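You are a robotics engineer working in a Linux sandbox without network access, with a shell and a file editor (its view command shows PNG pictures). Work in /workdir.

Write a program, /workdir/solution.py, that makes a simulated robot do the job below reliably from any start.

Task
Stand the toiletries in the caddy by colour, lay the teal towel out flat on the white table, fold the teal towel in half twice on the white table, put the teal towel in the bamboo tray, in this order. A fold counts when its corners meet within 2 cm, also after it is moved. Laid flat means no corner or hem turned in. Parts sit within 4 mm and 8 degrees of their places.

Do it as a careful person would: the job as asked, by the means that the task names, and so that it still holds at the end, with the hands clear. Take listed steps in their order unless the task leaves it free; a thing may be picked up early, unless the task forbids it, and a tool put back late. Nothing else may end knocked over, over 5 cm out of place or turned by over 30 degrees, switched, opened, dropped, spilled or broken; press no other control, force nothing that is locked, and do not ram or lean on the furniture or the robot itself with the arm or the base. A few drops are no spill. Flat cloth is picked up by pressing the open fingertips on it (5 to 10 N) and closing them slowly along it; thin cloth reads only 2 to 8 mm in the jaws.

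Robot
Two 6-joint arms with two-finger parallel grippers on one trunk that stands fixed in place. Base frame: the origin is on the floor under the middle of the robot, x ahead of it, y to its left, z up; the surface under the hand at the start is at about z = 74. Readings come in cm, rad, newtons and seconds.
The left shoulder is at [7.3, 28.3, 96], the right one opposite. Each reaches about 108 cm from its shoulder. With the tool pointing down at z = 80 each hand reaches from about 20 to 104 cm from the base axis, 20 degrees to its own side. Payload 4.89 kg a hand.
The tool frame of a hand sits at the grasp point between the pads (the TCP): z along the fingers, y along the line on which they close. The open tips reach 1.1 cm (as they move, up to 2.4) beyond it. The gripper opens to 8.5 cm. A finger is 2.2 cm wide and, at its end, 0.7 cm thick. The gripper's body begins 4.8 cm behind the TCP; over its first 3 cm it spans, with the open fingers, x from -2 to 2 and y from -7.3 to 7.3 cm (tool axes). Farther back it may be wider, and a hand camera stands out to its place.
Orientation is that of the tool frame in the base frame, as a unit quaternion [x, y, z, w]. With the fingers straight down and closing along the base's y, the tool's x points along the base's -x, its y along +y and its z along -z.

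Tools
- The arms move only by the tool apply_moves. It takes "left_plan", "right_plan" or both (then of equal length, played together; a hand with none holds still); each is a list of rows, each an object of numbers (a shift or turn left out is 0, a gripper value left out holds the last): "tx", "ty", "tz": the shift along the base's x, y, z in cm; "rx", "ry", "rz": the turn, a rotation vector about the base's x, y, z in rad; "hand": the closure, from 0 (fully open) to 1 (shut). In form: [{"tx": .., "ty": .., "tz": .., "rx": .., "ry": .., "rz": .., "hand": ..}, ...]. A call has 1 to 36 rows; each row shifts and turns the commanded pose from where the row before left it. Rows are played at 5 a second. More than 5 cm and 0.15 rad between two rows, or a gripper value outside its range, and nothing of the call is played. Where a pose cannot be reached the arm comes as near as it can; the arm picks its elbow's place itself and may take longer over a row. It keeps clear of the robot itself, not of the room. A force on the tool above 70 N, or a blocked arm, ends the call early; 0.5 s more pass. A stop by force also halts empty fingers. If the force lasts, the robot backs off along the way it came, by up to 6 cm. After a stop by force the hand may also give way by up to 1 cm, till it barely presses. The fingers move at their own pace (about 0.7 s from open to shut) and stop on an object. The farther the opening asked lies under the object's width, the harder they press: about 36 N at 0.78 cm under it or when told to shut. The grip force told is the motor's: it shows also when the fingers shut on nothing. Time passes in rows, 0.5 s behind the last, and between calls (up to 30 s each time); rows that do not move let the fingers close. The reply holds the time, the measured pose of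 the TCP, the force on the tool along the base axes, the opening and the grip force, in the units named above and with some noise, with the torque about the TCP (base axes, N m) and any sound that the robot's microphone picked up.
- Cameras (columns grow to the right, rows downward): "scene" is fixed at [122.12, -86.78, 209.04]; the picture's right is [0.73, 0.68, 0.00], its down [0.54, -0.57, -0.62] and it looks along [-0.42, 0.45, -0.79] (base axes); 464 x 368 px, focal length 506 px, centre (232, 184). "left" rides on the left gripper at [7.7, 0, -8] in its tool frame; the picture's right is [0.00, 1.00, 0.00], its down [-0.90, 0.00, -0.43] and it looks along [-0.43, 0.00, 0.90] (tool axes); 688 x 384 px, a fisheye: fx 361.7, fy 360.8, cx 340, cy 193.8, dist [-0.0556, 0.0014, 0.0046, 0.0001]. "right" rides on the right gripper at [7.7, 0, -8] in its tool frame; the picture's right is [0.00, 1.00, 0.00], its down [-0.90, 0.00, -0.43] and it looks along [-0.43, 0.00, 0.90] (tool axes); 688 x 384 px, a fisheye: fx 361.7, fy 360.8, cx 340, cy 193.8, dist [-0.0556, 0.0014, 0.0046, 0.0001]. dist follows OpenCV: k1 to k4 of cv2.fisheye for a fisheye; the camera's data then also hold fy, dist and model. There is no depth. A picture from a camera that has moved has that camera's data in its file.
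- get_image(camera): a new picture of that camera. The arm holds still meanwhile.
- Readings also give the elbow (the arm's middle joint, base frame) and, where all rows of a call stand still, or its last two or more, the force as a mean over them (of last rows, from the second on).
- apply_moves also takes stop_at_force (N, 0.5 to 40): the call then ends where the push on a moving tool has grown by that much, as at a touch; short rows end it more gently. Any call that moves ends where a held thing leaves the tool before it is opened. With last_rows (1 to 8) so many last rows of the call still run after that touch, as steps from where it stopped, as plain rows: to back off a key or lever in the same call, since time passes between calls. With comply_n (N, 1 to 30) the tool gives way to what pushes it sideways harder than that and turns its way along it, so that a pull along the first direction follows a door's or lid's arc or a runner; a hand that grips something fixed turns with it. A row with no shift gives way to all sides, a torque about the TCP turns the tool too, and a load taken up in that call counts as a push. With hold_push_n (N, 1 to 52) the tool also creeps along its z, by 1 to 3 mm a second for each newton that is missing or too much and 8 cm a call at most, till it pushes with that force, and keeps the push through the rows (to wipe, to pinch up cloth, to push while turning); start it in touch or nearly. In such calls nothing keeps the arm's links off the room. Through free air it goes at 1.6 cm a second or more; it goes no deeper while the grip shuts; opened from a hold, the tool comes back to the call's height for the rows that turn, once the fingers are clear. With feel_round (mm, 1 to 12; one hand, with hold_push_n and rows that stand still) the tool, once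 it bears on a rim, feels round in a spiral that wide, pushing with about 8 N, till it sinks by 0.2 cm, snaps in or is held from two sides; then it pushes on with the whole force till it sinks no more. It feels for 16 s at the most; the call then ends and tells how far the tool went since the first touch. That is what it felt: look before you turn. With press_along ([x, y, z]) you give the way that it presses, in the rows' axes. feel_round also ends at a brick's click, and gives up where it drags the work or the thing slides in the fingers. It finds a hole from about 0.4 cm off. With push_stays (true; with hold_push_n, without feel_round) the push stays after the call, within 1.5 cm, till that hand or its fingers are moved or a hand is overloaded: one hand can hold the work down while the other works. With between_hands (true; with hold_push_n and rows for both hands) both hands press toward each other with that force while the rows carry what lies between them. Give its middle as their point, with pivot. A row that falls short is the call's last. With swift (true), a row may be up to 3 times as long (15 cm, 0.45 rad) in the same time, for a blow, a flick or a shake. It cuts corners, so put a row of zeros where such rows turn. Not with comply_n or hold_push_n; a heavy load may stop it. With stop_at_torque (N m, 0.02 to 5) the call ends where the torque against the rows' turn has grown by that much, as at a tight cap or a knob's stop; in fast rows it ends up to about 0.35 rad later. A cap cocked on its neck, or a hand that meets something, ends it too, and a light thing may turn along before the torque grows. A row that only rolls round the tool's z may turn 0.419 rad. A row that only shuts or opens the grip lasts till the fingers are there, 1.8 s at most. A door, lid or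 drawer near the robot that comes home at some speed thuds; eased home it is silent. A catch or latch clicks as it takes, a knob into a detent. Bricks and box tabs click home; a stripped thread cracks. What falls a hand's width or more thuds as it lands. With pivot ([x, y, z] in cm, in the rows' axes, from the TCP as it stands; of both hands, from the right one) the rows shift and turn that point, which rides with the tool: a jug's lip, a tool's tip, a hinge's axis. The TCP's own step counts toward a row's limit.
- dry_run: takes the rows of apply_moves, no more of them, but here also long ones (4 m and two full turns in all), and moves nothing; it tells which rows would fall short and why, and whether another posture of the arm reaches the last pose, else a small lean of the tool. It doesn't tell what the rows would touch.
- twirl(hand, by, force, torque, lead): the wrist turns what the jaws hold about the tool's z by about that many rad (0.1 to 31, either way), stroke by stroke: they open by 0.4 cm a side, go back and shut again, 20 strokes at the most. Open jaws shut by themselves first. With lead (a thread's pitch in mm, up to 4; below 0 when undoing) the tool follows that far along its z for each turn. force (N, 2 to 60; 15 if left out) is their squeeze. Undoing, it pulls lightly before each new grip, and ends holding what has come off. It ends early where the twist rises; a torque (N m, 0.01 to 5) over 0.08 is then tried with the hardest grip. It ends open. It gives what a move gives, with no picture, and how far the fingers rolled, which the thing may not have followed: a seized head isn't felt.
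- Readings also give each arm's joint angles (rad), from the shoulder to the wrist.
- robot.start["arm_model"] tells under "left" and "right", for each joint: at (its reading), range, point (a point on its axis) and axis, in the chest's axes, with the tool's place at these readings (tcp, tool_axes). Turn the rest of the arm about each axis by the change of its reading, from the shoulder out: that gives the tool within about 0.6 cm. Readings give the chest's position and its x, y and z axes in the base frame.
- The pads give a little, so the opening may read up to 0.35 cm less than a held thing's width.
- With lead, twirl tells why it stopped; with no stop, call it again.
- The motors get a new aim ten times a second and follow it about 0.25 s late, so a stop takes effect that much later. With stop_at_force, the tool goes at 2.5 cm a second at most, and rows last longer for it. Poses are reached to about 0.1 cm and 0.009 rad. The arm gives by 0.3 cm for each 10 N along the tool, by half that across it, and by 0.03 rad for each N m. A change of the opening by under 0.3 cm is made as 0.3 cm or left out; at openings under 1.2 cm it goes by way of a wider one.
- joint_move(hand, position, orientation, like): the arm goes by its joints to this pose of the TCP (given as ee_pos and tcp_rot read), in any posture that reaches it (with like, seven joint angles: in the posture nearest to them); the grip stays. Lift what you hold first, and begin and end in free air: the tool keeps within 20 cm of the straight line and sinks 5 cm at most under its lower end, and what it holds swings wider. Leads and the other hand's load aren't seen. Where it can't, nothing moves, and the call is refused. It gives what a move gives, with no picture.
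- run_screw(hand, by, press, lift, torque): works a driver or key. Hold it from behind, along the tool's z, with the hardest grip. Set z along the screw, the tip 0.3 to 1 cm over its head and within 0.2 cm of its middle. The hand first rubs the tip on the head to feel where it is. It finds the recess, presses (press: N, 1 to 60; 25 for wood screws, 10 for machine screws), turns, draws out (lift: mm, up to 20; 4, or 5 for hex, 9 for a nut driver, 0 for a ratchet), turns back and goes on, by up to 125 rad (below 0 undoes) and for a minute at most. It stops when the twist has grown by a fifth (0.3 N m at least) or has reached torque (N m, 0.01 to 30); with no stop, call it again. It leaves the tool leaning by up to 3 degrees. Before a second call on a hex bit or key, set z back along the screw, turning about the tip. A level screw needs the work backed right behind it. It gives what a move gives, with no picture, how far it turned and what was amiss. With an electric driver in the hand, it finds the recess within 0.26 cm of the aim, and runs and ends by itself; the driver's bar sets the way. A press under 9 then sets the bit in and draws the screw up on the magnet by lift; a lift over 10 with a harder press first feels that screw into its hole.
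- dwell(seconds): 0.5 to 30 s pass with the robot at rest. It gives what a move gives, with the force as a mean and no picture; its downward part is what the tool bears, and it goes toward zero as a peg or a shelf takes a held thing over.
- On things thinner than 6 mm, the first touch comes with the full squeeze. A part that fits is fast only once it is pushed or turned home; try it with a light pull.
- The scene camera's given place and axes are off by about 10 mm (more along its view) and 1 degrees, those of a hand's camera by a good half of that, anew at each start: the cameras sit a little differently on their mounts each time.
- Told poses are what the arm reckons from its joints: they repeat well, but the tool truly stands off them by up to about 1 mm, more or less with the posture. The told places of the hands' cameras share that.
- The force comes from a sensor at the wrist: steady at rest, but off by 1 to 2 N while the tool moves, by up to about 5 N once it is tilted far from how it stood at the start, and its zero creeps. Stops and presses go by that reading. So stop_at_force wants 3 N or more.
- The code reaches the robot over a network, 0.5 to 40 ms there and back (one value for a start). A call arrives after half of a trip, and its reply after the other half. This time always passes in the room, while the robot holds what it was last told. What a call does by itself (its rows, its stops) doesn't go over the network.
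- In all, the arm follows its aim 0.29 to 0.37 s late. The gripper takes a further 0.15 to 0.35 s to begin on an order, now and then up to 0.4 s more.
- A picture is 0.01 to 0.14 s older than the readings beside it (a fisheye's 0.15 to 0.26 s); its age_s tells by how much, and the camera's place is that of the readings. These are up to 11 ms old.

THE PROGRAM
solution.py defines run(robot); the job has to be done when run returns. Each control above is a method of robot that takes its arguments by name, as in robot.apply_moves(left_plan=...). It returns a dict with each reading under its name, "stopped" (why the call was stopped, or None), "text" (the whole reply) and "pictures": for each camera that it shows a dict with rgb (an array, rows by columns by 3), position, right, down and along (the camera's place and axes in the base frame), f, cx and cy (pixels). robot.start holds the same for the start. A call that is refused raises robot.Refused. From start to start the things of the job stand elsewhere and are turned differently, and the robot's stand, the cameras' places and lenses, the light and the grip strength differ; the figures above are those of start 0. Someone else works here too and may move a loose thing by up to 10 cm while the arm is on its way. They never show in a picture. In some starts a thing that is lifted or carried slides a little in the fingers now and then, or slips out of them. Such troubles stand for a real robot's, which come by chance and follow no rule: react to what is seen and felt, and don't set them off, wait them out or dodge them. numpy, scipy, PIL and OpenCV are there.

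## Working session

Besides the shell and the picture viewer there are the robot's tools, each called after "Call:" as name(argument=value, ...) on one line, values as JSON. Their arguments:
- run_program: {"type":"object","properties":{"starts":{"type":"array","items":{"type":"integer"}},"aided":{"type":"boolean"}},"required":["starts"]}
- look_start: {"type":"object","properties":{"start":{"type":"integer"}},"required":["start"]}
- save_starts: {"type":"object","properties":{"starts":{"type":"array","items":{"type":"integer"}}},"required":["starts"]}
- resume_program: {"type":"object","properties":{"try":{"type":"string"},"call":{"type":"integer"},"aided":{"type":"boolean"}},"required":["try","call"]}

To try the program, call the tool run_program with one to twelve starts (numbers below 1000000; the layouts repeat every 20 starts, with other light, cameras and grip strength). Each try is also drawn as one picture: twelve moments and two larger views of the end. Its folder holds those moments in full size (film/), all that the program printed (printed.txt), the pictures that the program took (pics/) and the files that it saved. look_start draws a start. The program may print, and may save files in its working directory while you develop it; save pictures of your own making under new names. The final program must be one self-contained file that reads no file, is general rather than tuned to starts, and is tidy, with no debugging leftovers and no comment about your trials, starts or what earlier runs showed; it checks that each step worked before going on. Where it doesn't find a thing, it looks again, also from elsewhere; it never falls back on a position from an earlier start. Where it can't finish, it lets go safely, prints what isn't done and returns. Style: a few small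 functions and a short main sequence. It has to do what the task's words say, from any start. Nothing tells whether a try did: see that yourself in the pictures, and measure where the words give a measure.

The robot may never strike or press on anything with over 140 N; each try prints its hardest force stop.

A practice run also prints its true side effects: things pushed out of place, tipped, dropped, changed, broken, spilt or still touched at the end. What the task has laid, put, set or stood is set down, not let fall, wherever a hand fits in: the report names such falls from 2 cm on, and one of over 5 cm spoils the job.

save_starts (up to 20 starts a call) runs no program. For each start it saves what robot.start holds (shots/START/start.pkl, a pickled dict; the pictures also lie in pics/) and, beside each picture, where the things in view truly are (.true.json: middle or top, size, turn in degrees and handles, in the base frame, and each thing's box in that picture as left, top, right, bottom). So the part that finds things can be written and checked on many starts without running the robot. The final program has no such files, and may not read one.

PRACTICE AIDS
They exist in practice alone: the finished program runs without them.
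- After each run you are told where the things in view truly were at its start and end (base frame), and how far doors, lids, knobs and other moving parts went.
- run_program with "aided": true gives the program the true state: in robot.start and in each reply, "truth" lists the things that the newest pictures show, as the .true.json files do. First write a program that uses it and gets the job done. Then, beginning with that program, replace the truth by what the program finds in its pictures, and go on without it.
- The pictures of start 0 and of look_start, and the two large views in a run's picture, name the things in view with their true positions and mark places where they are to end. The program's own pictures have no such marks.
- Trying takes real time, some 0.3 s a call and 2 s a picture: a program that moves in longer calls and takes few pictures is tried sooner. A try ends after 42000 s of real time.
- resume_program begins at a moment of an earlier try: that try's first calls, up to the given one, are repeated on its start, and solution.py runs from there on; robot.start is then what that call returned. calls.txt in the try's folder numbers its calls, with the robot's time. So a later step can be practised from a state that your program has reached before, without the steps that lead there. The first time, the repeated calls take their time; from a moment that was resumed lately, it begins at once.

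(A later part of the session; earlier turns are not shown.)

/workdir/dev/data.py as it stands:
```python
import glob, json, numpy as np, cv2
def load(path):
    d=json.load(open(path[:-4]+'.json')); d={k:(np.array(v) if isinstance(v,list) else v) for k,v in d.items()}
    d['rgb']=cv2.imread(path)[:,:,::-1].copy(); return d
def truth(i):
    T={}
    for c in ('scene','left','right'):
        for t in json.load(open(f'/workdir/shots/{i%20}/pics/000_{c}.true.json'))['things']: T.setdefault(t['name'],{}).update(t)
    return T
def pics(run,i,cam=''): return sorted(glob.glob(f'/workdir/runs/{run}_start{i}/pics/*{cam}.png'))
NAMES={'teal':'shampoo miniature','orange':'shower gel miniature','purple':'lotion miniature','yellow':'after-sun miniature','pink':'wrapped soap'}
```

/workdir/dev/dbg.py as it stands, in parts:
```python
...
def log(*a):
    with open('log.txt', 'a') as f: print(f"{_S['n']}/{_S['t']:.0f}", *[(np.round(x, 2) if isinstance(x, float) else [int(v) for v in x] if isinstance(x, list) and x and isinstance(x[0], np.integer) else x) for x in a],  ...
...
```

```bash
cd /workdir; for s in 9 12 13 15 16 17 18 19; do echo "== $s"; sed -n '/STYLE/,$p' runs/011_start$s/log.txt | cut -c1-330; done | head -150; cat shots/0/pics/000_scene.true.json | python3 -c "
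import json,sys
d=json.load(sys.stdin)
for t in (d if isinstance(d,list) else d.get('things',d)):
    print(t)
" | cut -c1-700
```

```text
== 9
== 12
297/535 STYLE X 1.0 3.4
297/535    fold plans [np.float64(1.0), np.float64(1.0)]
302/541    drift [(array([-0. ,  0.2]), np.float64(1.434257779121399)), (array([-0., -0.]), np.float64(4.055585861206055))]
307/558    pinch {'left': (array([39.5 ,  9.63, 74.38,  1.56,  0.01]), 0.61), 'right': (array([ 39.44, -14.53,  74.4 ,   1.56,  -0.01]), 0.68)}
311/563    mid [[60.1, -16.1, 90.2], [59.9, 11.2, 90.3], [78.1, 11.5, 74.3], [78.4, -16.2, 74.3]] 0.55 91.6 None None
314/568    down [[77.0, -16.1, 75.0], [76.8, 11.4, 75.2], [78.8, 11.5, 74.3], [79.1, -16.2, 74.3]] 0.49 76.5 None None
314/568    at [array([77.01, 10.02, 75.25,  1.57,  0.01]), array([ 77.24, -14.53,  75.35,   1.57,  -0.01])] [0.61, 0.65]
318/573    moved [[42.0, -0.1], [41.6, -0.0], [-0.4, 0.0], [-0.4, -0.1]] now [[0.7, 0.1], [0.6, 27.4], [-0.5, 27.6], [-0.4, -0.1]] z [75.6 75.5 74.3 74.3]
323/579    cloth 2 584 0.84
323/579 FOLD1 [[80.2, -16.0, 75.6], [79.9, 11.3, 75.5], [78.8, 11.5, 74.3], [79.1, -16.2, 74.3]] 0.5 75.8 584 [21.28 27.27 21.04 27.68]
323/579    fold plans [np.float64(0.1), np.float64(-0.0)]
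328/585    drift [(array([ 0.4, -0.2]), np.float64(4.576794104091617)), (array([-0., -0.]), np.float64(0.3269140422344208))]
333/602    pinch {'left': (array([ 61.37, -15.22,  74.73,   0.01,  -0.14]), 0.8), 'right': (array([ 79.17, -14.72,  74.65,   0.01,  -0.  ]), 0.68)}
337/607    mid [[79.6, -1.5, 86.1], [79.9, 10.2, 75.5], [78.8, 10.4, 74.3], [70.1, -13.5, 74.3]] 0.35 86.2 None None
340/611    down [[79.5, 9.2, 76.4], [80.1, 10.9, 74.9], [78.8, 11.0, 74.3], [67.2, -7.6, 74.3]] 0.3 77.8 None None
340/611    at [array([60.88,  9.46, 75.33,  0.01, -0.15]), array([78.94,  9.15, 75.3 ,  0.01, -0.  ])] [0.32, 0.65]
344/616    moved [[26.6, 1.2], [-1.6, -0.1], [-1.7, -0.1], [7.4, 12.0]] now [[-0.9, -0.1], [-1.8, -1.2], [-1.7, -0.1], [-20.3, 11.8]] z [75.7 75.2 74.3 74.3]
349/621    cloth 2 330 0.84
349/621 FOLD2 [[78.9, 10.6, 75.7], [80.0, 9.7, 75.2], [78.9, 9.8, 74.3], [67.1, -8.9, 74.3]] 0.3 78.5 330 None
349/621    not a rectangle [([59.1, -2.4], np.float64(1.88)), ([67.3, -8.3], np.float64(1.79)), ([78.1, -4.3], np.float64(1.35)), ([79.8, -1.9], np.float64(1.68)), ([79.7, 10.3], np.float64(1.93)), ([59.5, 10.4], np.float64(1.84))]
349/621    tray plan [[78.8, 1.2, 97.2, -1.6, 0.0], [65.3, -11.8, 97.2, -1.6, 0.0], [51.8, -24.7, 97.2, -1.6, 0.0], [38.3, -37.7, 97.2, -1.6, 0.0], [48.0, -37.7, 86.6, -1.6, 0.0], [57.6, -37.7, 75.9, -1.6, 0.0]]
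352/626    drift [(array([-0.2, -0. ]), np.float64(18.4999600982666))]
355/640    pinch {'right': (array([78.71,  1.19, 75.01, -1.57, -0.  ]), 0.8)}
359/645    lifted [[73.4, 8.6, 96.2], [75.4, 8.6, 96.7], [88.6, 5.1, 74.3], [74.8, -7.3, 74.4]] 0.21 99.1 None None
364/658    down [[56.7, -28.3, 77.3], [58.1, -29.2, 76.9], [52.7, -14.0, 74.3], [52.7, -24.2, 76.5]] 0.37 78.1 None None
371/669    cloth 2 433 0.67
374/672    cloth 3 427 0.91
374/672 TRAY [[56.8, -28.3, 77.3], [58.1, -29.3, 76.7], [52.7, -14.0, 74.3], [52.7, -24.2, 76.5]] 0.38 78.0 427 None
374/672 wall 1236
== 13
== 15
== 16
281/539 STYLE X 2.3 3.4
281/539    fold plans [np.float64(1.0), np.float64(1.0)]
286/545    drift [(array([-0. ,  0.2]), np.float64(0.5635351574420929)), (array([-0., -0.]), np.float64(10.01449203491211))]
291/566    pinch {'left': (array([48.39, 10.39, 74.48,  1.55,  0.  ]), 0.56), 'right': (array([ 47.68, -13.92,  74.41,   1.54,  -0.  ]), 0.61)}
295/572    mid [[67.4, 11.4, 88.9], [65.7, -15.5, 88.1], [85.0, -16.6, 74.3], [85.6, 10.9, 74.3]] 0.56 90.3 None None
298/577    down [[83.0, 10.9, 75.0], [81.2, -15.9, 75.1], [85.5, -16.5, 74.3], [85.6, 11.1, 74.3]] 0.48 76.4 None None
298/577    at [array([83.29,  9.43, 75.38,  1.55,  0.  ]), array([ 82.81, -14.82,  75.4 ,   1.54,   0.  ])] [0.56, 0.35]
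302/584    moved [[40.9, -0.4], [41.2, 0.4], [-0.9, 0.1], [-1.6, 0.3]] now [[0.0, 0.0], [0.3, -26.8], [-0.9, -27.1], [-1.6, 0.3]] z [74.7 74.4 74.3 74.3]
307/590    cloth 2 562 0.0
310/594    cloth 3 567 0.87
310/594 FOLD1 [[86.9, 10.7, 74.7], [86.6, -16.1, 74.4], [85.3, -16.4, 74.3], [85.3, 11.0, 74.3]] 0.51 75.8 567 [20.34 27.01 19.88 28.1 ]
310/594    fold plans [np.float64(-1.9), -inf]
315/601    drift [(array([0.2, 0.2]), np.float64(1.9038131609541216)), (array([-0., -0.]), np.float64(0.5540624856948853))]
320/615    pinch {'left': (array([ 68.09, -13.86,  74.8 ,   0.02,  -0.3 ]), 0.0), 'right': (array([ 85.38, -13.95,  74.74,   0.01,  -0.15]), 0.77)}
321/616 !! stopped stopped in row 2 (left hand): the held thing left the tool; the commanded pose is now the measured one
330/628    cloth 2 567 0.0
333/632    cloth 3 569 0.87
333/632 FOLD2 [[87.1, 10.4, 74.6], [85.8, -16.2, 74.9], [85.7, -16.5, 74.3], [85.5, 10.8, 74.3]] 0.51 76.3 569 [20.75 26.46 20.34 27.55]
333/632    fold plans [np.float64(-1.6), -inf]
338/639    drift [(array([0.4, 0.2]), np.float64(2.9357785744590483)), (array([-0., -0.]), np.float64(0.3279492259025574))]
343/657    pinch {'left': (array([ 68.23, -13.99,  74.78,   0.02,  -0.3 ]), 0.56), 'right': (array([ 85.61, -13.71,  74.72,   0.01,  -0.15]), 0.45)}
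347/661    mid [[87.7, 8.8, 74.7], [85.5, -3.3, 82.5], [77.5, -14.3, 74.3], [86.1, 9.7, 74.3]] 0.37 84.7 None None
350/665    down [[87.7, 9.9, 74.7], [85.4, 5.5, 75.2], [75.8, -8.1, 74.3], [86.1, 10.8, 74.3]] 0.29 78.2 None None
350/665    at [array([68.2 ,  7.64, 75.68,  0.02, -0.31]), array([85.55,  6.75, 75.39,  0.01, -0.15])] [0.0, 0.45]
354/673    moved [[-1.4, -0.5], [27.2, -0.1], [6.5, 9.6], [-0.9, -0.5]] now [[-1.8, -2.1], [0.2, -0.6], [-20.8, 9.2], [-0.9, -0.5]] z [74.7 75.3 74.3 74.3]
359/679    cloth 2 333 0.0
362/682    cloth 3 343 0.89
362/682 FOLD2 [[87.6, 9.0, 74.7], [86.1, 11.0, 75.3], [76.1, -9.9, 74.3], [86.0, 9.9, 74.3]] 0.31 78.8 343 None
362/682    not a rectangle [([67.0, -2.4], np.float64(1.97)), ([76.3, -9.5], np.float64(1.76)), ([85.1, -6.5], np.float64(1.95)), ([87.9, -2.1], np.float64(2.1)), ([86.6, 11.0], np.float64(1.99)), ([67.1, 9.5], np.float64(1.79))]
362/682 no tray plan
367/688    cloth 2 333 0.0
370/692    cloth 3 342 0.89
370/692 TRAY [[87.6, 9.0, 74.7], [86.1, 11.0, 75.3], [76.1, -9.9, 74.3], [86.0, 9.9, 74.3]] 0.31 78.8 342 None
370/692 wall 1428
== 17
== 18
== 19
272/521 STYLE Y 1.0 3.4
272/521    fold plans [np.float64(1.4), np.float64(1.4)]
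277/527    drift [(array([-0., -0.]), np.float64(4.78542947769165)), (array([-0., -0.]), np.float64(0.7434374690055847))]
282/538 !! stopped stopped in row 8 (right hand): the held thing left the tool; the commanded pose is now the measured one
282/538    pinch {'left': (array([ 40.73, -25.73,  74.37,   0.24,  -0.  ]), 0.81), 'right': (array([ 77.57, -16.6 ,  74.47,   0.25,  -0.  ]), 0.84)}
286/546 Traceback (most recent call last):
  File "solution.py", line 1440, in run
    try: _run(_Spy(robot))
         ~~~~^^^^^^^^^^^^^
  File "solution.py", line 1395, in run
    cloth = see_towel(arms); tlog(f'FOLD{f + 1}', cloth)
  File "solution.py", line 1101, in see_towel
    arms.travel(WATCHING, width=OPEN)
    ~~~~~~~~~~~^^^^^^^^^^^^^^^^^^^^^^
  File "solution.py", line 314, in travel
    raise Trouble(f"a move was cut short ({stopped})")
<run_path>.Trouble: a move was cut short (the arm fell short)

286/546 wall 871
{'name': 'caddy', 'centre': [53.5, 26.5, 75.8], 'size': [25.6, 7.2, 3.6], 'yaw': -87.0, 'tilt': 0, 'foot_top_z': [74.0, 77.6], 'box': [286, 106, 343, 160]}
{'name': 'shampoo miniature', 'centre': [44.2, 26.5, 79.0], 'size': [3.6, 3.6, 10.0], 'yaw': -8.0, 'tilt': 0, 'foot_top_z': [74.0, 84.0], 'box': [290, 103, 301, 127]}
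{'name': 'shower gel miniature', 'centre': [38.0, 17.0, 78.6], 'size': [3.2, 3.2, 9.2], 'yaw': -147.0, 'tilt': 0, 'foot_top_z': [74.0, 83.2], 'box': [263, 110, 271, 132]}
{'name': 'lotion miniature', 'centre': [75.9, 38.1, 78.4], 'size': [3.0, 3.0, 8.8], 'yaw': -94.0, 'tilt': 0, 'foot_top_z': [74.0, 82.8], 'box': [380, 130, 392, 152]}
{'name': 'after-sun miniature', 'centre': [61.9, 33.8, 78.2], 'size': [2.8, 2.8, 8.4], 'yaw': 87.0, 'tilt': 0, 'foot_top_z': [74.0, 82.4], 'box': [341, 118, 352, 139]}
{'name': 'wrapped soap', 'centre': [68.6, 44.4, 77.3], 'size': [2.2, 4.8, 6.6], 'yaw': 148.0, 'tilt': 0, 'foot_top_z': [74.0, 80.6], 'box': [370, 114, 387, 133]}
{'name': 'teal towel', 'centre': [53.4, -20.9, 76.0], 'corners': [[62.3, -14.1, 75.2], [47.6, -11.0, 74.5], [45.0, -33.8, 74.7], [53.5, -34.4, 74.3]], 'top_z': 79.2, 'own_corners': [[47.6, -11.0, 74.5], [45.4, -21.9, 74.6], [45.0, -33.8, 74.7], [49.4, -13.0, 79.0]], 'lies_open': 0.28, 'box': [180, 184, 261, 239]}
{'name': 'white table', 'top': [70.0, -10.0, 74.0], 'size': [118.0, 68.0], 'yaw': -90.0}
{'name': 'bamboo tray', 'top': [55.0, -47.5, 74.5], 'size': [20.6, 27.6], 'yaw': -90.0}
{'name': 'bamboo tray', 'centre': [55.0, -47.5, 75.2], 'size': [22.0, 29.0, 2.4], 'yaw': -90.0, 'tilt': 0, 'foot_top_z': [74.0, 76.4], 'box': [112, 218, 227, 323]}
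{'name': 'round vase', 'centre': [95.0, 35.0, 81.6], 'size': [11.0, 10.8, 15.2], 'yaw': -90.0, 'tilt': 0, 'foot_top_z': [74.0, 89.2], 'box': [414, 145, 450, 188]}
```

```bash
cd /workdir; grep -rn "dry_run" dev/*.py runs/*/calls.txt | head -5; grep -rln "dry" runs/*/printed.txt runs/*/log.txt 2>/dev/null | head; for s in 9 13 15 17; do echo "== $s"; grep -v "^ \|^Trace\|^$" runs/011_start$s/log.txt | tail -8 | cut -c1-260; done; cat dev/t_f.py dev/t_l.py; ls runs/011_start9 | head -20; tail -3 runs/011_start9/calls.txt | cut -c1-400
```

```text
dev/t_collect.py:11:    print(robot.dry_run(left_plan=[{'tx': 30}, {'tx': 30}]))
runs/006_start0/calls.txt:1:1 0.0 s dry_run
runs/006_start1/calls.txt:1:1 0.0 s dry_run
runs/006_start10/calls.txt:1:1 0.1 s dry_run
runs/006_start11/calls.txt:1:1 0.1 s dry_run
== 9
271/468    holds [(np.float64(-0.6), [[36.0, -27.0]]), (np.float64(-0.9), [[56.0, -10.0]]), (np.float64(-1.0), [[52.0, -25.0]]), (np.float64(-1.1), [[44.0, -29.0]])]
271/468    plan [[37.7, -25.7]] 46.37 {'right': [[37.7, -25.7, 86.9, 0.6, 0.0], [38.5, -25.5, 122.8, 1.0, 0.0], [66.7, 23.3, 74.9, 1.0, 0.0]]}
274/472    drift [(array([-0., -0.]), np.float64(5.235742092132568))]
277/486    pinch {'right': (array([ 37.78, -25.63,  74.48,   0.59,   0.  ]), 0.79)}
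281/499    widths [0.33]
285/507 Traceback (most recent call last):
<run_path>.Trouble: a move was cut short (the arm fell short)
285/507 wall 602
== 13
217/370    holds [(np.float64(-0.6), [[32.0, -26.0]]), (np.float64(-0.7), [[52.0, -10.0]]), (np.float64(-0.7), [[37.0, -2.0]]), (np.float64(-0.9), [[32.0, -12.0]])]
217/370    plan [[32.6, -24.0]] 46.37 {'right': [[32.6, -24.0, 86.9, 1.3, 0.0], [48.0, -28.0, 122.8, 1.3, 0.0], [62.6, 26.4, 74.9, 1.3, 0.0]]}
220/375    drift [(array([-0., -0.]), np.float64(4.722851276397705))]
223/398    pinch {'right': (array([ 32.61, -24.02,  74.01,   1.27,  -0.  ]), 0.6)}
227/413    widths [0.43]
231/420 Traceback (most recent call last):
<run_path>.Trouble: a move was cut short (the arm fell short)
231/420 wall 549
== 15
253/480    holds [(np.float64(-0.3), [[54.0, -1.0]]), (np.float64(-0.4), [[54.0, -6.0]]), (np.float64(-0.6), [[58.0, 2.0]]), (np.float64(-0.8), [[93.0, -5.0]])]
253/480    plan [[55.3, -1.9]] 46.37 {'right': [[55.3, -1.9, 86.9, -0.7, 0.0], [81.0, -31.5, 122.8, -1.0, -0.6], [52.8, 17.3, 74.9, -1.0, 0.0]]}
256/484    drift [(array([ 0.2, -0.4]), np.float64(15.431462244502994))]
259/498    pinch {'right': (array([55.61, -2.13, 74.71, -0.65, -0.01]), 0.79)}
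263/512    widths [0.6]
267/521 Traceback (most recent call last):
<run_path>.Trouble: a move was cut short (the arm fell short)
267/521 wall 953
== 17
235/387    holds [(np.float64(-0.6), [[37.0, -21.0]]), (np.float64(-0.7), [[57.0, -4.0]]), (np.float64(-0.7), [[42.0, 3.0]]), (np.float64(-0.8), [[37.0, -8.0]])]
235/387    plan [[37.2, -18.9]] 46.37 {'right': [[37.2, -18.9, 86.9, 1.2, 0.0], [76.0, -34.0, 122.8, 1.8, 0.6], [61.4, 20.4, 74.9, 1.8, 0.0]]}
238/392    drift [(array([-0. ,  0.6]), np.float64(14.991933326721192))]
241/405    pinch {'right': (array([ 37.3 , -18.26,  74.28,   1.19,   0.  ]), 0.45)}
245/420    widths [0.45]
249/428 Traceback (most recent call last):
<run_path>.Trouble: a move was cut short (the arm fell short)
249/428 wall 552
import sys; sys.path.insert(0,'/workdir/dev')
import lib; lib.log=lambda *a: None
from t_l import *
for i,L,R in ((8,[33.2,-15,83.5,0,0],[78.8,-15,83.5,0,0]),(11,[37.3,-19.5,83.5,0,0],[79.7,-19.5,83.5,0,0]),(19,[40.7,-25.7,83.5,.24,0],[77.6,-16.6,83.5,.25,0]),(15,ASIDE[LEFT],[52.8,17.3,83.5,-1,0]),(9,ASIDE[LEFT],[66.7,23.3,83.5,1.0,0]),(13,ASIDE[LEFT],[62.6,26.4,83.5,1.3,0])):
    a,T,tb=setup(i); a.pose={LEFT:np.array(L,float),RIGHT:np.array(R,float)}; a.reply={'left_gripper_width':4.6,'right_gripper_width':5}
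    def mv(ways,step,width):
        P=sampled([np.vstack([a.pose[h],ways[h]]) for h in ways],step); P=dict(zip(ways,P)); b={**a.pose,**P}
        print(i,list(ways),arms_gap(b[LEFT],b[RIGHT]).round(1)[:16], [a.room.clearance(h,P[h]).min().round(1) for h in P])
        for h in ways: a.pose[h]=P[h][-1]
    a.move=mv; a.travel(WATCHING,width=OPEN)
from lib import *
from data import *
import time
np.set_printoptions(precision=1,suppress=True,linewidth=200)
def setup(i):
    T=truth(i); room=Room(); tb=np.array(T['white table']['top'][:2]); room.low,room.high=tb-[34,59],tb+[34,59]
    set_caddy(room,np.r_[T['caddy']['centre'][:2],np.radians(T['caddy']['yaw'])]); room.posts['vase']=np.array([[*(tb+[25,45]),7,89.5]])
    room.tray=np.r_[tb+[-15,-37.5],0]; room.posts['tray']=tray_posts(room.tray)
    for k in SIZES: remember(room,k,seat(room,k))
    a=Arms.__new__(Arms); a.room=room; a.pose={h:np.array(ASIDE[h],float) for h in BOTH}
    return a,T,tb
if __name__=='__main__':
  for i in (0,7,10):
    a,T,tb=setup(i); c=np.array(T['teal towel']['own_corners'][2]); t0=time.time()
    a.pose[RIGHT]=np.r_[c[:2],75,0.7,0]
    w=lay_ways(a,[RIGHT],[0],0,45,18); print(i,tb,w and w[RIGHT][[1,-1]].round(1).tolist(),round(time.time()-t0,1))
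    for L,H in ((25,38),(40,23)):
      for sg in (1,-1):
        t0=time.time(); a.pose={LEFT:np.array([60,tb[1]-8+L/2,95,.7*sg,0]),RIGHT:np.array([60,tb[1]-8-L/2,95,-.7*sg,0])}
        w=lay_ways(a,BOTH[::sg],[np.pi/4+(sg<0)*np.pi,-np.pi/4+(sg<0)*np.pi],L-3.3,H,L); print('   ',L,sg,w and {h[0]:x[[1,-1]].round(1).tolist() for h,x in w.items()},round(time.time()-t0,1))
calls.txt
film
film.png
log.txt
pics
printed.txt
solution.py
283 504.3 s apply_moves
284 505.9 s apply_moves
285 506.9 s apply_moves
```

```bash
cd /workdir; cat runs/006_start0/printed.txt | cut -c1-1200 | head -20; cat dev/data.py; grep -n "TROUBLE\|lies\|!! " runs/011_start*/log.txt | cut -c1-240 | head -70
```

```text
{'stopped': None, 'text': 'left hand would fall short: row 1, 2 (row 1: joint 3 at its end (1 is at the shoulder); short by 1.9 cm and 0.0 rad; no clear posture reaches the last pose from here)', 'left hand would fall short': 'row 1, 2 (row 1: joint 3 at its end (1 is at the shoulder); short by 1.9 cm and 0.0 rad; no clear posture reaches the last pose from here)', 'truth': [{'name': 'caddy', 'centre': [53.5, 26.5, 75.8], 'size': [25.6, 7.2, 3.6], 'yaw': -87.0, 'tilt': 0, 'foot_top_z': [74.0, 77.6]}, {'name': 'shampoo miniature', 'centre': [44.2, 26.5, 79.0], 'size': [3.6, 3.6, 10.0], 'yaw': -8.0, 'tilt': 0, 'foot_top_z': [74.0, 84.0]}, {'name': 'shower gel miniature', 'centre': [38.0, 17.0, 78.6], 'size': [3.2, 3.2, 9.2], 'yaw': -147.0, 'tilt': 0, 'foot_top_z': [74.0, 83.2]}, {'name': 'lotion miniature', 'centre': [75.9, 38.1, 78.4], 'size': [3.0, 3.0, 8.8], 'yaw': -94.0, 'tilt': 0, 'foot_top_z': [74.0, 82.8]}, {'name': 'after-sun miniature', 'centre': [61.9, 33.8, 78.2], 'size': [2.8, 2.8, 8.4], 'yaw': 87.0, 'tilt': 0, 'foot_top_z': [74.0, 82.4]}, {'name': 'wrapped soap', 'centre': [68.6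, 44.4, 77.3], 'size': [2.2, 4.8, 6.6], 'yaw': 148.0, 'tilt': 0, 'foot_top_z': [74.0, 80.6]}, 
cal left [ 60.18  26.5  104.7    0.     0.44] None [ 60.25  26.51 104.68  -0.     0.44]
cal left [49.39 29.57 89.78  2.5   0.44] None [49.38 29.55 89.82  2.5   0.44]
cal left [58.62 26.5  89.78  0.    0.44] None [58.66 26.52 89.79 -0.    0.45]
cal left [52.66 27.37 92.69 -0.8   0.  ] None [ 5.268e+01  2.735e+01  9.265e+01 -8.000e-01  1.000e-02]
cal left [51.37 21.84 89.78 -2.    0.44] None [51.32 21.84 89.82 -2.    0.44]
shampoo miniature left [44.31 26.5  90.31  0.    0.  ] None [44.34 26.51 90.31  0.    0.  ]
shower gel miniature left [38.11 17.   89.91  0.    0.  ] None [38.09 17.01 89.88 -0.    0.  ]
lotion miniature left [80.66 36.88 88.59 -0.25  0.44] None [80.7  36.87 88.61 -0.25  0.45]
after-sun miniature left [62.01 33.8  89.51  0.    0.  ] None [61.92 33.86 89.5   0.    0.  ]
wrapped soap left [72.2  41.05 87.49 -0.75  0.44] None [72.26 40.98 87.45 -0.75  0.45]
cal right [ 47.59  11.3  106.13   1.2   -0.3 ] None [ 47.58  11.35 106.07   1.2   -0.3 ]
cal right [53.72 19.11 94.07  1.6  -0.3 ] None [53.73 19.1  94.11  1.6  -0.3 ]
cal right [56.66 21.58 96.74 -1.    0.44] None [56.71 21.56 96.71 -1.01  0.44]
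cal right [53.16 14.86 97.4  -1.6   0.7 ] None [53.14 14.87 97.38 -1.6   0.7 ]
import glob, json, numpy as np, cv2
def load(path):
    d=json.load(open(path[:-4]+'.json')); d={k:(np.array(v) if isinstance(v,list) else v) for k,v in d.items()}
    d['rgb']=cv2.imread(path)[:,:,::-1].copy(); return d
def truth(i):
    T={}
    for c in ('scene','left','right'):
        for t in json.load(open(f'/workdir/shots/{i%20}/pics/000_{c}.true.json'))['things']: T.setdefault(t['name'],{}).update(t)
    return T
def pics(run,i,cam=''): return sorted(glob.glob(f'/workdir/runs/{run}_start{i}/pics/*{cam}.png'))
NAMES={'teal':'shampoo miniature','orange':'shower gel miniature','purple':'lotion miniature','yellow':'after-sun miniature','pink':'wrapped soap'}
runs/011_start10/log.txt:220:569/862    stretch 23.62 24.81 3.1 stopped in row 8 (left hand): the force on the tool changed by as much as was asked; the commanded pose now lies on the row's line, as far along as the tool got
runs/011_start10/log.txt:228:592/913    stretch 24.43 25.12 3.95 stopped in row 6 (left hand): the force on the tool changed by as much as was asked; the commanded pose now lies on the row's line, as far along as the tool got
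runs/011_start10/log.txt:236:615/968    stretch 24.64 25.25 2.95 stopped in row 6 (left hand): the force on the tool changed by as much as was asked; the commanded pose now lies on the row's line, as far along as the tool got
runs/011_start10/log.txt:253:662/1064 !! stopped stopped in row 2 (right hand): the held thing left the tool; the commanded pose is now the measured one
runs/011_start10/log.txt:259:682/1100 !! stopped stopped in row 2 (right hand): the held thing left the tool; the commanded pose is now the measured one
runs/011_start10/log.txt:265:702/1138 !! stopped stopped in row 2 (left hand): the held thing left the tool; the commanded pose is now the measured one
runs/011_start11/log.txt:658:1492/1956 TROUBLE the toiletries would not all go into the caddy
runs/011_start11/log.txt:702:1613/2179 !! stopped stopped in row 19 (right hand): the held thing left the tool; the commanded pose is now the measured one
runs/011_start12/log.txt:84:261/455    stretch 23.03 23.99 2.05 stopped in row 7 (right hand): the force on the tool changed by as much as was asked; the commanded pose now lies on the row's line, as far along as the tool got
runs/011_start12/log.txt:93:287/510    stretch 24.32 25.1 2.95 stopped in row 7 (left hand): the force on the tool changed by as much as was asked; the commanded pose now lies on the row's line, as far along as the tool got
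runs/011_start14/log.txt:255:654/1000    stretch 36.03 38.09 2.76 stopped in row 12 (right hand): the force on the tool changed by as much as was asked; the commanded pose now lies on the row's line, as far along as the tool got
runs/011_start14/log.txt:263:677/1046    stretch 38.21 38.91 3.5 stopped in row 7 (left hand): the force on the tool changed by as much as was asked; the commanded pose now lies on the row's line, as far along as the tool got
runs/011_start14/log.txt:271:700/1096    stretch 38.55 39.28 2.65 stopped in row 7 (left hand): the force on the tool changed by as much as was asked; the commanded pose now lies on the row's line, as far along as the tool got
runs/011_start14/log.txt:279:723/1142    stretch 38.23 38.82 3.59 stopped in row 7 (right hand): the force on the tool changed by as much as was asked; the commanded pose now lies on the row's line, as far along as the tool got
runs/011_start16/log.txt:62:219/405    stretch 24.18 25.34 2.45 stopped in row 8 (right hand): the force on the tool changed by as much as was asked; the commanded pose now lies on the row's line, as far along as the tool got
runs/011_start16/log.txt:71:245/460    stretch 24.23 24.69 2.8 stopped in row 6 (left hand): the force on the tool changed by as much as was asked; the commanded pose now lies on the row's line, as far along as the tool got
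runs/011_start16/log.txt:79:268/510    stretch 24.61 25.3 2.9 stopped in row 6 (left hand): the force on the tool changed by as much as was asked; the commanded pose now lies on the row's line, as far along as the tool got
runs/011_start16/log.txt:98:321/616 !! stopped stopped in row 2 (left hand): the held thing left the tool; the commanded pose is now the measured one
runs/011_start17/log.txt:65:230/382 TROUBLE the orange toiletry is not to be seen
runs/011_start18/log.txt:8:51/89 !! stopped stopped in row 5 (left hand): the held thing left the tool; the commanded pose is now the measured one
runs/011_start18/log.txt:41:131/212 !! stopped stopped in row 5 (left hand): the held thing left the tool; the commanded pose is now the measured one
runs/011_start18/log.txt:43:139/228 yellow lies [-0.04  0.16 -0.  ] tilt90 gap 1.6 [43.22 12.68 75.14 -1.13  0.8 ] [56.    9.   77.4  -1.5  -0.77]
runs/011_start18/log.txt:59:188/334 !! stopped stopped in row 6 (left hand): the held thing left the tool; the commanded pose is now the measured one
runs/011_start18/log.txt:61:197/351 purple lies [0.01 0.07 0.  ] tilt90 gap 1.6 [75.18 12.91 74.98 -2.55 -0.6 ] [77.    2.   77.4  -3.    0.97]
runs/011_start18/log.txt:64:203/368 !! stopped stopped in row 21 (left hand): the held thing left the tool; the commanded pose is now the measured one
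runs/011_start18/log.txt:66:212/386 purple lies [ 0.05 -0.02  0.  ] tilt90 gap -3.91 [80.77  5.01 74.9   0.17  0.4 ] [77.   -5.   77.4   0.   -1.17]
runs/011_start18/log.txt:67:213/389 TROUBLE a move was cut short (the arm fell short)
runs/011_start18/log.txt:89:272/516    stretch 21.48 22.25 2.4 stopped in row 7 (left hand): the force on the tool changed by as much as was asked; the commanded pose now lies on the row's line, as far along as the tool got
runs/011_start18/log.txt:98:298/574    stretch 37.84 39.41 3.25 stopped in row 10 (left hand): the force on the tool changed by as much as was asked; the commanded pose now lies on the row's line, as far along as the tool got
runs/011_start18/log.txt:106:321/623    stretch 38.46 39.45 3.2 stopped in row 8 (right hand): the force on the tool changed by as much as was asked; the commanded pose now lies on the row's line, as far along as the tool got
runs/011_start18/log.txt:114:344/674    stretch 38.09 39.14 3.25 stopped in row 8 (right hand): the force on the tool changed by as much as was asked; the commanded pose now lies on the row's line, as far along as the tool got
runs/011_start18/log.txt:122:367/722    stretch 37.99 39.57 3.05 stopped in row 10 (left hand): the force on the tool changed by as much as was asked; the commanded pose now lies on the row's line, as far along as the tool got
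runs/011_start18/log.txt:130:390/772    stretch 38.2 39.42 2.65 stopped in row 8 (right hand): the force on the tool changed by as much as was asked; the commanded pose now lies on the row's line, as far along as the tool got
runs/011_start19/log.txt:72:236/443    stretch 36.12 37.44 3.03 stopped in row 10 (left hand): the force on the tool changed by as much as was asked; the commanded pose now lies on the row's line, as far along as the tool got
runs/011_start19/log.txt:81:262/501    stretch 24.02 25.12 3.62 stopped in row 8 (right hand): the force on the tool changed by as much as was asked; the commanded pose now lies on the row's line, as far along as the tool got
runs/011_start19/log.txt:88:282/538 !! stopped stopped in row 8 (right hand): the held thing left the tool; the commanded pose is now the measured one
runs/011_start8/log.txt:29:116/216 !! stopped stopped in row 9 (left hand): the held thing left the tool; the commanded pose is now the measured one
runs/011_start8/log.txt:31:125/230 purple lies [-0.01  0.1   0.  ] tilt90 gap -2.83 [53.09 48.85 74.9   1.88  0.4 ] [49.   23.   77.4   2.   -1.17]
runs/011_start8/log.txt:32:126/236 !! stopped stopped in row 20 (left hand): the arm was blocked (forearm on something outside); the commanded pose is now the measured one
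runs/011_start8/log.txt:33:126/236 TROUBLE a move was cut short (stopped in row 20 (left hand): the arm was blocked (forearm on something outside); the commanded pose is now the measured one)
runs/011_start9/log.txt:16:79/134 !! stopped stopped in row 8 (left hand): the held thing left the tool; the commanded pose is now the measured one
runs/011_start9/log.txt:18:88/150 purple lies [-0.06  0.    0.  ] tilt90 gap 1.6 [61.97 -3.   75.14 -2.02  0.8 ] [63.    9.   77.4  -2.   -0.77]
runs/011_start9/log.txt:21:94/167 !! stopped stopped in row 27 (left hand): the held thing left the tool; the commanded pose is now the measured one
runs/011_start9/log.txt:44:165/297 !! stopped stopped in row 5 (left hand): the held thing left the tool; the commanded pose is now the measured one
runs/011_start9/log.txt:49:180/324 !! stopped stopped in row 4 (left hand): the held thing left the tool; the commanded pose is now the measured one
```

```bash
cd /workdir; for s in 10 14; do echo "== $s"; sed -n '/STYLE/,$p' runs/011_start$s/log.txt | cut -c1-250; done; echo; sed -n '30,66p' runs/011_start17/log.txt | cut -c1-200
```

```text
== 10
625/994 STYLE X 2.3 3.4
625/994    fold plans [np.float64(1.0), np.float64(1.0)]
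630/1000    drift [(array([-0. ,  0.2]), np.float64(1.5619726514816286)), (array([-0.2, -0. ]), np.float64(3.5183593368530275))]
635/1018    pinch {'left': (array([37.98,  9.48, 74.43,  1.55,  0.  ]), 0.43), 'right': (array([ 37.53, -15.28,  74.37,   1.56,  -0.  ]), 0.7)}
639/1024    mid [[56.8, 10.3, 88.6], [55.7, -16.2, 87.8], [75.0, -17.4, 74.3], [75.3, 10.2, 74.3]] 0.54 90.3 None None
642/1029    down [[72.3, 10.0, 74.8], [70.6, -16.5, 75.1], [75.3, -17.4, 74.3], [75.4, 10.5, 74.3]] 0.48 76.4 None None
642/1029    at [array([72.88,  8.54, 75.35,  1.55, -0.  ]), array([ 72.09, -15.77,  75.39,   1.56,  -0.  ])] [0.39, 0.35]
646/1038    moved [[40.8, -0.4], [40.2, 0.5], [-0.9, 0.3], [-1.4, 0.3]] now [[-0.1, -0.3], [-0.7, -26.9], [-1.3, -27.2], [-1.4, 0.3]] z [74.4 74.8 74.3 74.3]
651/1045    cloth 2 563 0.86
651/1045 FOLD1 [[76.5, 9.7, 74.4], [75.4, -16.9, 74.8], [74.8, -17.2, 74.3], [75.2, 10.3, 74.3]] 0.5 75.8 563 [20.34 26.67 19.91 27.84]
651/1045    fold plans [np.float64(0.2), np.float64(0.2)]
656/1051    drift [(array([0.4, 0.2]), np.float64(3.4921848339957915)), (array([ 0.2, -0. ]), np.float64(1.1951171493530275))]
661/1062    pinch {'right': (array([ 57.25, -14.67,  74.81,   0.01,  -0.31]), 0.0), 'left': (array([ 74.37, -14.64,  74.65,   0.01,  -0.01]), 0.82)}
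662/1064 !! stopped stopped in row 2 (right hand): the held thing left the tool; the commanded pose is now the measured one
671/1076    cloth 2 567 0.86
671/1076 FOLD2 [[76.5, 9.5, 74.4], [75.4, -17.5, 74.8], [74.7, -17.4, 74.3], [75.2, 10.1, 74.3]] 0.5 75.8 567 [20.48 26.93 20.36 27.42]
671/1076    fold plans [np.float64(0.2), np.float64(0.2)]
676/1082    drift [(array([0.4, 0.2]), np.float64(2.674880222789737)), (array([ 0.2, -0. ]), np.float64(0.7051952815055847))]
681/1099    pinch {'right': (array([ 57.13, -14.54,  74.83,  -0.02,  -0.3 ]), 0.0), 'left': (array([ 74.4 , -15.07,  74.65,  -0.01,   0.  ]), 0.62)}
682/1100 !! stopped stopped in row 2 (right hand): the held thing left the tool; the commanded pose is now the measured one
691/1114    cloth 2 566 0.86
691/1114 FOLD2 [[77.0, 8.5, 74.4], [75.7, -17.7, 75.0], [75.2, -17.8, 74.3], [75.7, 9.1, 74.3]] 0.5 75.8 566 [20.65 26.06 20.54 27.29]
691/1114    fold plans [np.float64(0.2), np.float64(0.2)]
696/1120    drift [(array([ 0.4, -0. ]), np.float64(3.439843721389771)), (array([-0., -0.]), np.float64(0.9596874713897705))]
701/1137    pinch {'left': (array([ 57.34, -15.16,  74.67,  -0.01,  -0.15]), 0.0), 'right': (array([ 74.65, -15.34,  74.58,  -0.  ,   0.14]), 0.0)}
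702/1138 !! stopped stopped in row 2 (left hand): the held thing left the tool; the commanded pose is now the measured one
711/1151    cloth 2 569 0.86
711/1151 FOLD2 [[77.0, 8.4, 74.4], [75.5, -18.2, 74.9], [75.1, -18.3, 74.3], [75.6, 9.0, 74.3]] 0.5 75.8 569 [20.28 26.54 20.67 27.47]
711/1151 wall 1837
== 14
733/1161 STYLE X 1.5 4.6
733/1161    fold plans [np.float64(1.4), np.float64(1.0)]
738/1167    drift [(array([-0., -0.]), np.float64(3.211367130279541)), (array([-0., -0.]), np.float64(1.058691382408142))]
743/1181    pinch {'left': (array([ 39.01, -18.99,  74.25,  -0.24,  -0.01]), 0.44), 'right': (array([ 62.42, -24.79,  74.33,  -0.24,  -0.  ]), 0.41)}
747/1186    mid [[42.5, 0.8, 90.3], [68.7, -5.6, 90.1], [74.2, 11.8, 74.3], [47.4, 18.5, 74.3]] 0.56 91.6 None None
750/1191    down [[46.8, 16.5, 75.7], [73.0, 10.3, 75.5], [74.4, 12.6, 74.3], [47.4, 19.0, 74.3]] 0.51 77.0 None None
750/1191    at [array([48.52, 16.26, 75.35, -0.24, -0.  ]), array([71.72, 10.75, 75.43, -0.24, -0.  ])] [0.41, 0.41]
754/1202    moved [[40.7, 0.1], [41.7, 0.5], [-0.8, -0.4], [-1.0, 0.3]] now [[-1.1, 27.3], [0.1, 0.4], [-0.8, -0.4], [-1.6, 27.3]] z [75.6 75.5 74.3 74.3]
759/1207    cloth 2 571 0.88
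759/1207 FOLD1 [[47.5, 19.5, 75.6], [73.8, 13.7, 75.5], [74.4, 12.6, 74.3], [47.4, 19.0, 74.3]] 0.52 75.7 571 [20.51 27.32 21.04 27.89]
759/1207    fold plans [np.float64(1.0), np.float64(1.1)]
764/1213    drift [(array([-0. , -0.2]), np.float64(3.509160194396973)), (array([-0., -0.]), np.float64(8.853124618530273))]
769/1233    pinch {'left': (array([48.85, 17.7 , 74.52, -1.8 , -0.  ]), 0.44), 'right': (array([44.59,  0.35, 74.6 ,  1.34, -0.  ]), 0.59)}
773/1238    mid [[61.0, 16.6, 84.5], [72.1, 14.0, 75.5], [72.7, 13.1, 74.3], [48.2, 9.1, 74.3]] 0.34 86.1 None None
776/1242    down [[70.8, 14.3, 75.7], [72.8, 14.3, 75.2], [73.5, 13.4, 74.3], [52.6, 5.8, 74.3]] 0.3 77.9 None None
776/1242    at [array([70.56, 12.89, 75.35, -1.8 , -0.  ]), array([67.1 , -4.25, 75.8 ,  1.34, -0.  ])] [0.41, 0.55]
780/1250    moved [[25.6, 0.3], [-2.6, 0.6], [-2.6, 0.8], [6.3, -12.0]] now [[-2.1, 1.4], [-3.4, 1.5], [-2.6, 0.8], [-21.5, -11.4]] z [75.5 75.  74.3 74.3]
785/1256    cloth 2 342 0.88
785/1256 FOLD2 [[72.6, 14.4, 75.5], [71.4, 14.8, 75.0], [72.0, 13.9, 74.3], [51.0, 6.0, 74.3]] 0.3 77.9 342 None
785/1256    not a rectangle [([57.0, -4.3], np.float64(1.89)), ([69.3, -5.6], np.float64(1.74)), ([72.8, 14.3], np.float64(1.81)), ([57.5, 15.0], np.float64(2.33)), ([51.5, 5.9], np.float64(1.77))]
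785/1256    tray plan [[71.1, 4.5, 96.7, 1.5, 0.0], [60.4, -11.6, 96.7, 1.5, 0.0], [49.7, -27.8, 96.7, 1.6, 0.0], [38.9, -43.9, 96.7, 1.6, 0.0], [48.4, -43.9, 86.3, 1.6, 0.0], [57.8, -43.9, 75.9, 1.6, 0.0]]
788/1261    drift [(array([-0.4,  0.6]), np.float64(17.46518814609084))]
791/1276    pinch {'right': (array([70.64,  5.18, 74.94,  1.51,  0.  ]), 0.67)}
795/1280    lifted [[76.3, 10.2, 94.6], [74.6, 6.3, 90.2], [74.8, 16.6, 74.3], [60.0, -1.5, 74.3]] 0.2 99.5 None None
800/1294    down [[59.9, -34.7, 76.1], [59.1, -35.1, 75.0], [55.4, -41.7, 74.7], [30.6, -39.9, 77.3]] 0.32 79.2 None None
808/1307    cloth 2 425 0.59
811/1312    cloth 3 377 0.87
811/1312 TRAY [[60.0, -34.4, 75.5], [59.1, -34.9, 74.9], [55.2, -41.7, 74.8], [30.4, -40.1, 77.0]] 0.34 79.2 377 None
811/1312 wall 1914

108/164    grip 2.82 2.8
111/170    caddy 95 [-0.03 -0.01 -0.24]
115/174    caddy 87 [-0.04  0.01 -0.21]
119/184    down -2.86 (array([-0.05, -0.  ,  0.8 ]), 0, '')
125/194    caddy 132 [-0.01 -0.03 -0.32]
125/194    seated 0.29 [-0.04 -0.03  0.  ] (array([-0.05, -0.  ,  0.8 ]), 0, '')
131/204    both 0.71 True [-0.   -0.01  0.  ]
131/204 purple [-0.   -0.01  0.  ] gap 1.6 [57.8  39.19 78.2   0.    0.  ] [39.89 25.87 79.    0.79  0.  ] 3.0
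134/208    over 0.67 [ 0.04 -0.02  0.  ]
136/216    grip 2.94 3.0
139/221    caddy 110 [-0.04  0.   -0.21]
143/226    caddy 97 [-0.03  0.02 -0.22]
147/236    down -2.81 (array([-0.02,  0.1 ,  0.8 ]), 0, '')
153/246    caddy 113 [ 0.03 -0.04 -0.32]
153/246    seated 0.32 [-0.1  -0.05  0.  ] (array([-0.02,  0.1 ,  0.8 ]), 0, '')
159/256    both 0.72 True [0.08 0.03 0.  ]
159/256 orange [0.08 0.03 0.  ] gap 1.6 [51.28 21.93 78.2   0.    0.  ] [38.69 21.01 79.    1.05  0.  ] 3.2
162/260    over 0.74 [0.1 0.  0. ]
164/267    grip 3.07 3.2
167/272    caddy 90 [-0.04  0.01 -0.23]
171/276    caddy 78 [-0.04  0.01 -0.2 ]
175/286    down -2.76 (array([-0.07,  0.08,  0.8 ]), 0, '')
181/295    caddy 84 [ 0.01 -0.02 -0.33]
181/295    seated 0.04 [-0.04 -0.01  0.  ] (array([0.03, 0.1 , 0.8 ]), 0, '')
184/301    caddy 93 [-0.06 -0.   -0.15]
184/301    seated 0.05 [ 0.17 -0.12  0.  ] (array([0.03, 0.1 , 0.8 ]), 0, '')
190/309    both 0.69 True [ 0.04 -0.05  0.  ]
190/309 teal [ 0.04 -0.05  0.  ] gap 1.6 [62.04 23.05 78.2   0.    0.  ] [37.4 16.2 79.   0.   0. ] 3.6
193/314    over 0.66 [ 0.08 -0.06  0.  ]
195/322    grip 3.49 3.6
198/328    caddy 81 [-0.06  0.02 -0.11]
202/332    caddy 72 [-0.05  0.02 -0.12]
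206/341    down -2.24 (array([-0.02,  0.08,  1.4 ]), 0, '')
212/353    caddy 75 [ 0.01 -0.08 -0.4 ]
212/353    seated 0.46 [-0.16  0.02  0.  ] (array([-0.02,  0.08,  0.8 ]), 0, '')
230/382 TROUBLE the orange toiletry is not to be seen
235/387    cloth 2 295 0.78
```

```bash
cd /workdir; python3 - <<'E'
import glob,re
for f in sorted(glob.glob('runs/011_start*/log.txt')+glob.glob('runs/007_start*/log.txt')):
    L=open(f).read().split('\n'); n=0
    for i,l in enumerate(L):
        if re.match(r'\d+/\d+ pink \[',l):
            w=l.split()[-1]; blk=[]
            for m in L[i+1:]:
                if re.match(r'\d+/\d+ \w',m): break
                blk.append(m)
            g=[m.split()[2] for m in blk if ' grip ' in m]; d=[m for m in blk if ' down ' in m]
            n+=1
            if n<3: print(f[5:16],w,g,len(d),d and re.sub(r'\s+',' ',d[0].split('down')[1])[:70], d and d[-1].split()[2])
E
```

```text
007_start0/ 2.2 ['2.19'] 1  -0.11 [-1.1 2. 1.7] stopped in row 20 (left hand): the force on the t -0.11
007_start1/ 4.8 ['4.8'] 1  3.23 [ 0. -0.5 0.1] stopped in row 6 (left hand): the force on the to 3.23
007_start10 2.2 ['2.18'] 1  3.19 [-0.1 0. 0.7] stopped in row 7 (left hand): the force on the too 3.19
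007_start11 4.8 ['4.8'] 1  3.21 [-0.6 0.7 1.5] stopped in row 7 (left hand): the force on the to 3.21
007_start2/ 2.2 ['2.21'] 1  2.79 [-0.3 0.5 2. ] stopped in row 8 (left hand): the force on the to 2.79
007_start3/ 2.2 ['2.21'] 1  3.18 [ 0.3 -0.3 -0.5] stopped in row 6 (left hand): the force on the  3.18
007_start4/ 4.8 ['4.81'] 1  0.42 [0.6 0.1 1.6] stopped in row 18 (left hand): the force on the to 0.42
007_start5/ 2.2 ['2.2'] 1  3.18 [ 0.3 -0.2 0.5] stopped in row 7 (left hand): the force on the t 3.18
007_start6/ 4.8 ['4.79'] 1  3.01 [-0.3 -0.1 0.9] stopped in row 7 (left hand): the force on the t 3.01
007_start7/ 2.2 ['2.2'] 1  3.19 [-0.3 0.2 2. ] stopped in row 6 (left hand): the force on the to 3.19
007_start8/ 2.2 ['2.2'] 1  3.29 [ 0.2 -0.2 -0.4] stopped in row 6 (left hand): the force on the  3.29
007_start9/ 4.8 ['4.88'] 0 [] []
007_start9/ 4.8 ['5.05'] 1  3.2 [-0.9 -0.4 -0.2] stopped in row 6 (left hand): the force on the t 3.2
011_start10 4.8 ['4.95'] 14  0.03 (array([-0.1 , 0.01, 3.6 ]), 0, 4.0) 0.02
011_start10 4.8 ['4.91'] 14  0.03 (array([-0.04, 0.09, 3.6 ]), 0, 176.0) 0.03
011_start11 4.8 ['4.93'] 14  0.1 (array([-0.1 , -0.13, 3.6 ]), 0, 3.0) 0.08
011_start11 4.8 ['4.95'] 14  -0.06 (array([-0.1 , -0.03, 3.6 ]), 1, 175.0) -0.03
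011_start12 2.2 ['2.2'] 8  -0.08 (array([-0.09, 0.19, 3.6 ]), 0, 0.0) -2.88
011_start13 4.8 ['4.8'] 6  0.0 (array([-0.1, 0.1, 3.6]), 0, 0.0) -2.83
011_start14 4.8 ['4.92'] 14  -0.01 (array([ 0.01, -0.11, 3.6 ]), 0, 3.0) -0.01
011_start14 4.8 ['4.96'] 14  -0.05 (array([-0.1 , -0.02, 3.6 ]), 0, 4.0) -0.0
011_start15 4.8 ['4.87'] 3  0.07 (array([ 0.09, -0.16, 3.6 ]), 0, 1.0) -2.73
011_start16 4.8 ['4.8'] 1  -2.79 (array([ 0. , -0.03, 0.8 ]), 0, 179.0) -2.79
011_start17 4.8 ['4.86'] 6  0.03 (array([ 0.02, -0.08, 3.6 ]), 0, 177.0) -2.74
011_start18 4.8 ['4.84'] 0 [] []
011_start18 4.8 ['4.87'] 7  -0.1 (array([-0.1 , -0.03, 3.6 ]), 1, 2.0) -2.86
011_start19 4.8 ['4.84'] 2  -0.04 (array([-0.1 , 0.11, 3.6 ]), 0, 1.0) -2.84
011_start8/ 4.8 ['4.8'] 2  0.38 (array([-0.09, -0.33, 3.6 ]), 1, 0.0) -2.44
011_start9/ 4.8 ['4.85'] 5  -0.04 (array([0.1 , 0.02, 3.6 ]), 0, 1.0) -2.81
```

```bash
cd /workdir; python3 - <<'E'
import glob,re,numpy as np,collections
D=collections.defaultdict(list); S=collections.defaultdict(list); P=collections.defaultdict(list)
for f in sorted(glob.glob('runs/011_start*/log.txt')):
    name=None
    for l in open(f):
        m=re.match(r'\d+/\d+ (\w+) \[.*gap',l)
        if m: name=m[1]; P[name].append(0)
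        if ' down ' in l and 'array' in l and name and 'mid' not in l and '[[' not in l: P[name][-1]+=1
        m=re.search(r'seated (\S+) \[(.*?)\] \(array\(\[(.*?)\]',l)
        if m: D[name].append([float(x) for x in m[3].split(',')]); S[name].append(float(m[1]))
for k in D:
    a=np.array(D[k]); print(k,len(a),a.mean(0).round(2),a.min(0),a.max(0),np.sort(S[k]),P[k])
E
```

```text
pink 11 [-0.01 -0.    0.8 ] [-0.1  -0.13  0.8 ] [0.09 0.1  0.8 ] [0.43 0.51 0.67 0.67 0.68 0.69 0.7  0.7  0.71 0.73 0.77] [14, 14, 14, 1, 14, 14, 14, 14, 14, 14, 14, 14, 14, 14, 14, 14, 14, 8, 6, 14, 14, 14, 14, 1, 3, 1, 6, 0, 7, 2, 2, 5]
yellow 11 [ 0.   -0.01  0.8 ] [-0.1  -0.21  0.8 ] [0.15 0.1  0.8 ] [0.26 0.26 0.28 0.28 0.29 0.29 0.3  0.3  0.32 0.36 0.42] [1, 1, 1, 1, 1, 1, 1, 0, 1, 1, 1, 1]
purple 9 [-0.02  0.03  0.8 ] [-0.1  -0.01  0.8 ] [0.1 0.1 0.8] [0.19 0.24 0.24 0.3  0.32 0.33 0.37 0.41 0.42] [1, 1, 1, 1, 1, 1, 1, 0, 1, 0, 0, 1]
orange 12 [0.02 0.03 0.8 ] [-0.1  -0.05  0.8 ] [0.16 0.1  0.8 ] [-0.06  0.04  0.05  0.07  0.11  0.13  0.13  0.13  0.14  0.14  0.15  0.26] [1, 1, 1, 1, 1, 1, 1, 1, 1]
teal 9 [-0.03  0.03  0.8 ] [-0.12 -0.17  0.8 ] [0.07 0.16 0.8 ] [0.28 0.4  0.4  0.46 0.46 0.46 0.48 0.49 0.79] [1, 1, 1, 1, 1, 1, 1, 1, 0, 0, 1]
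```

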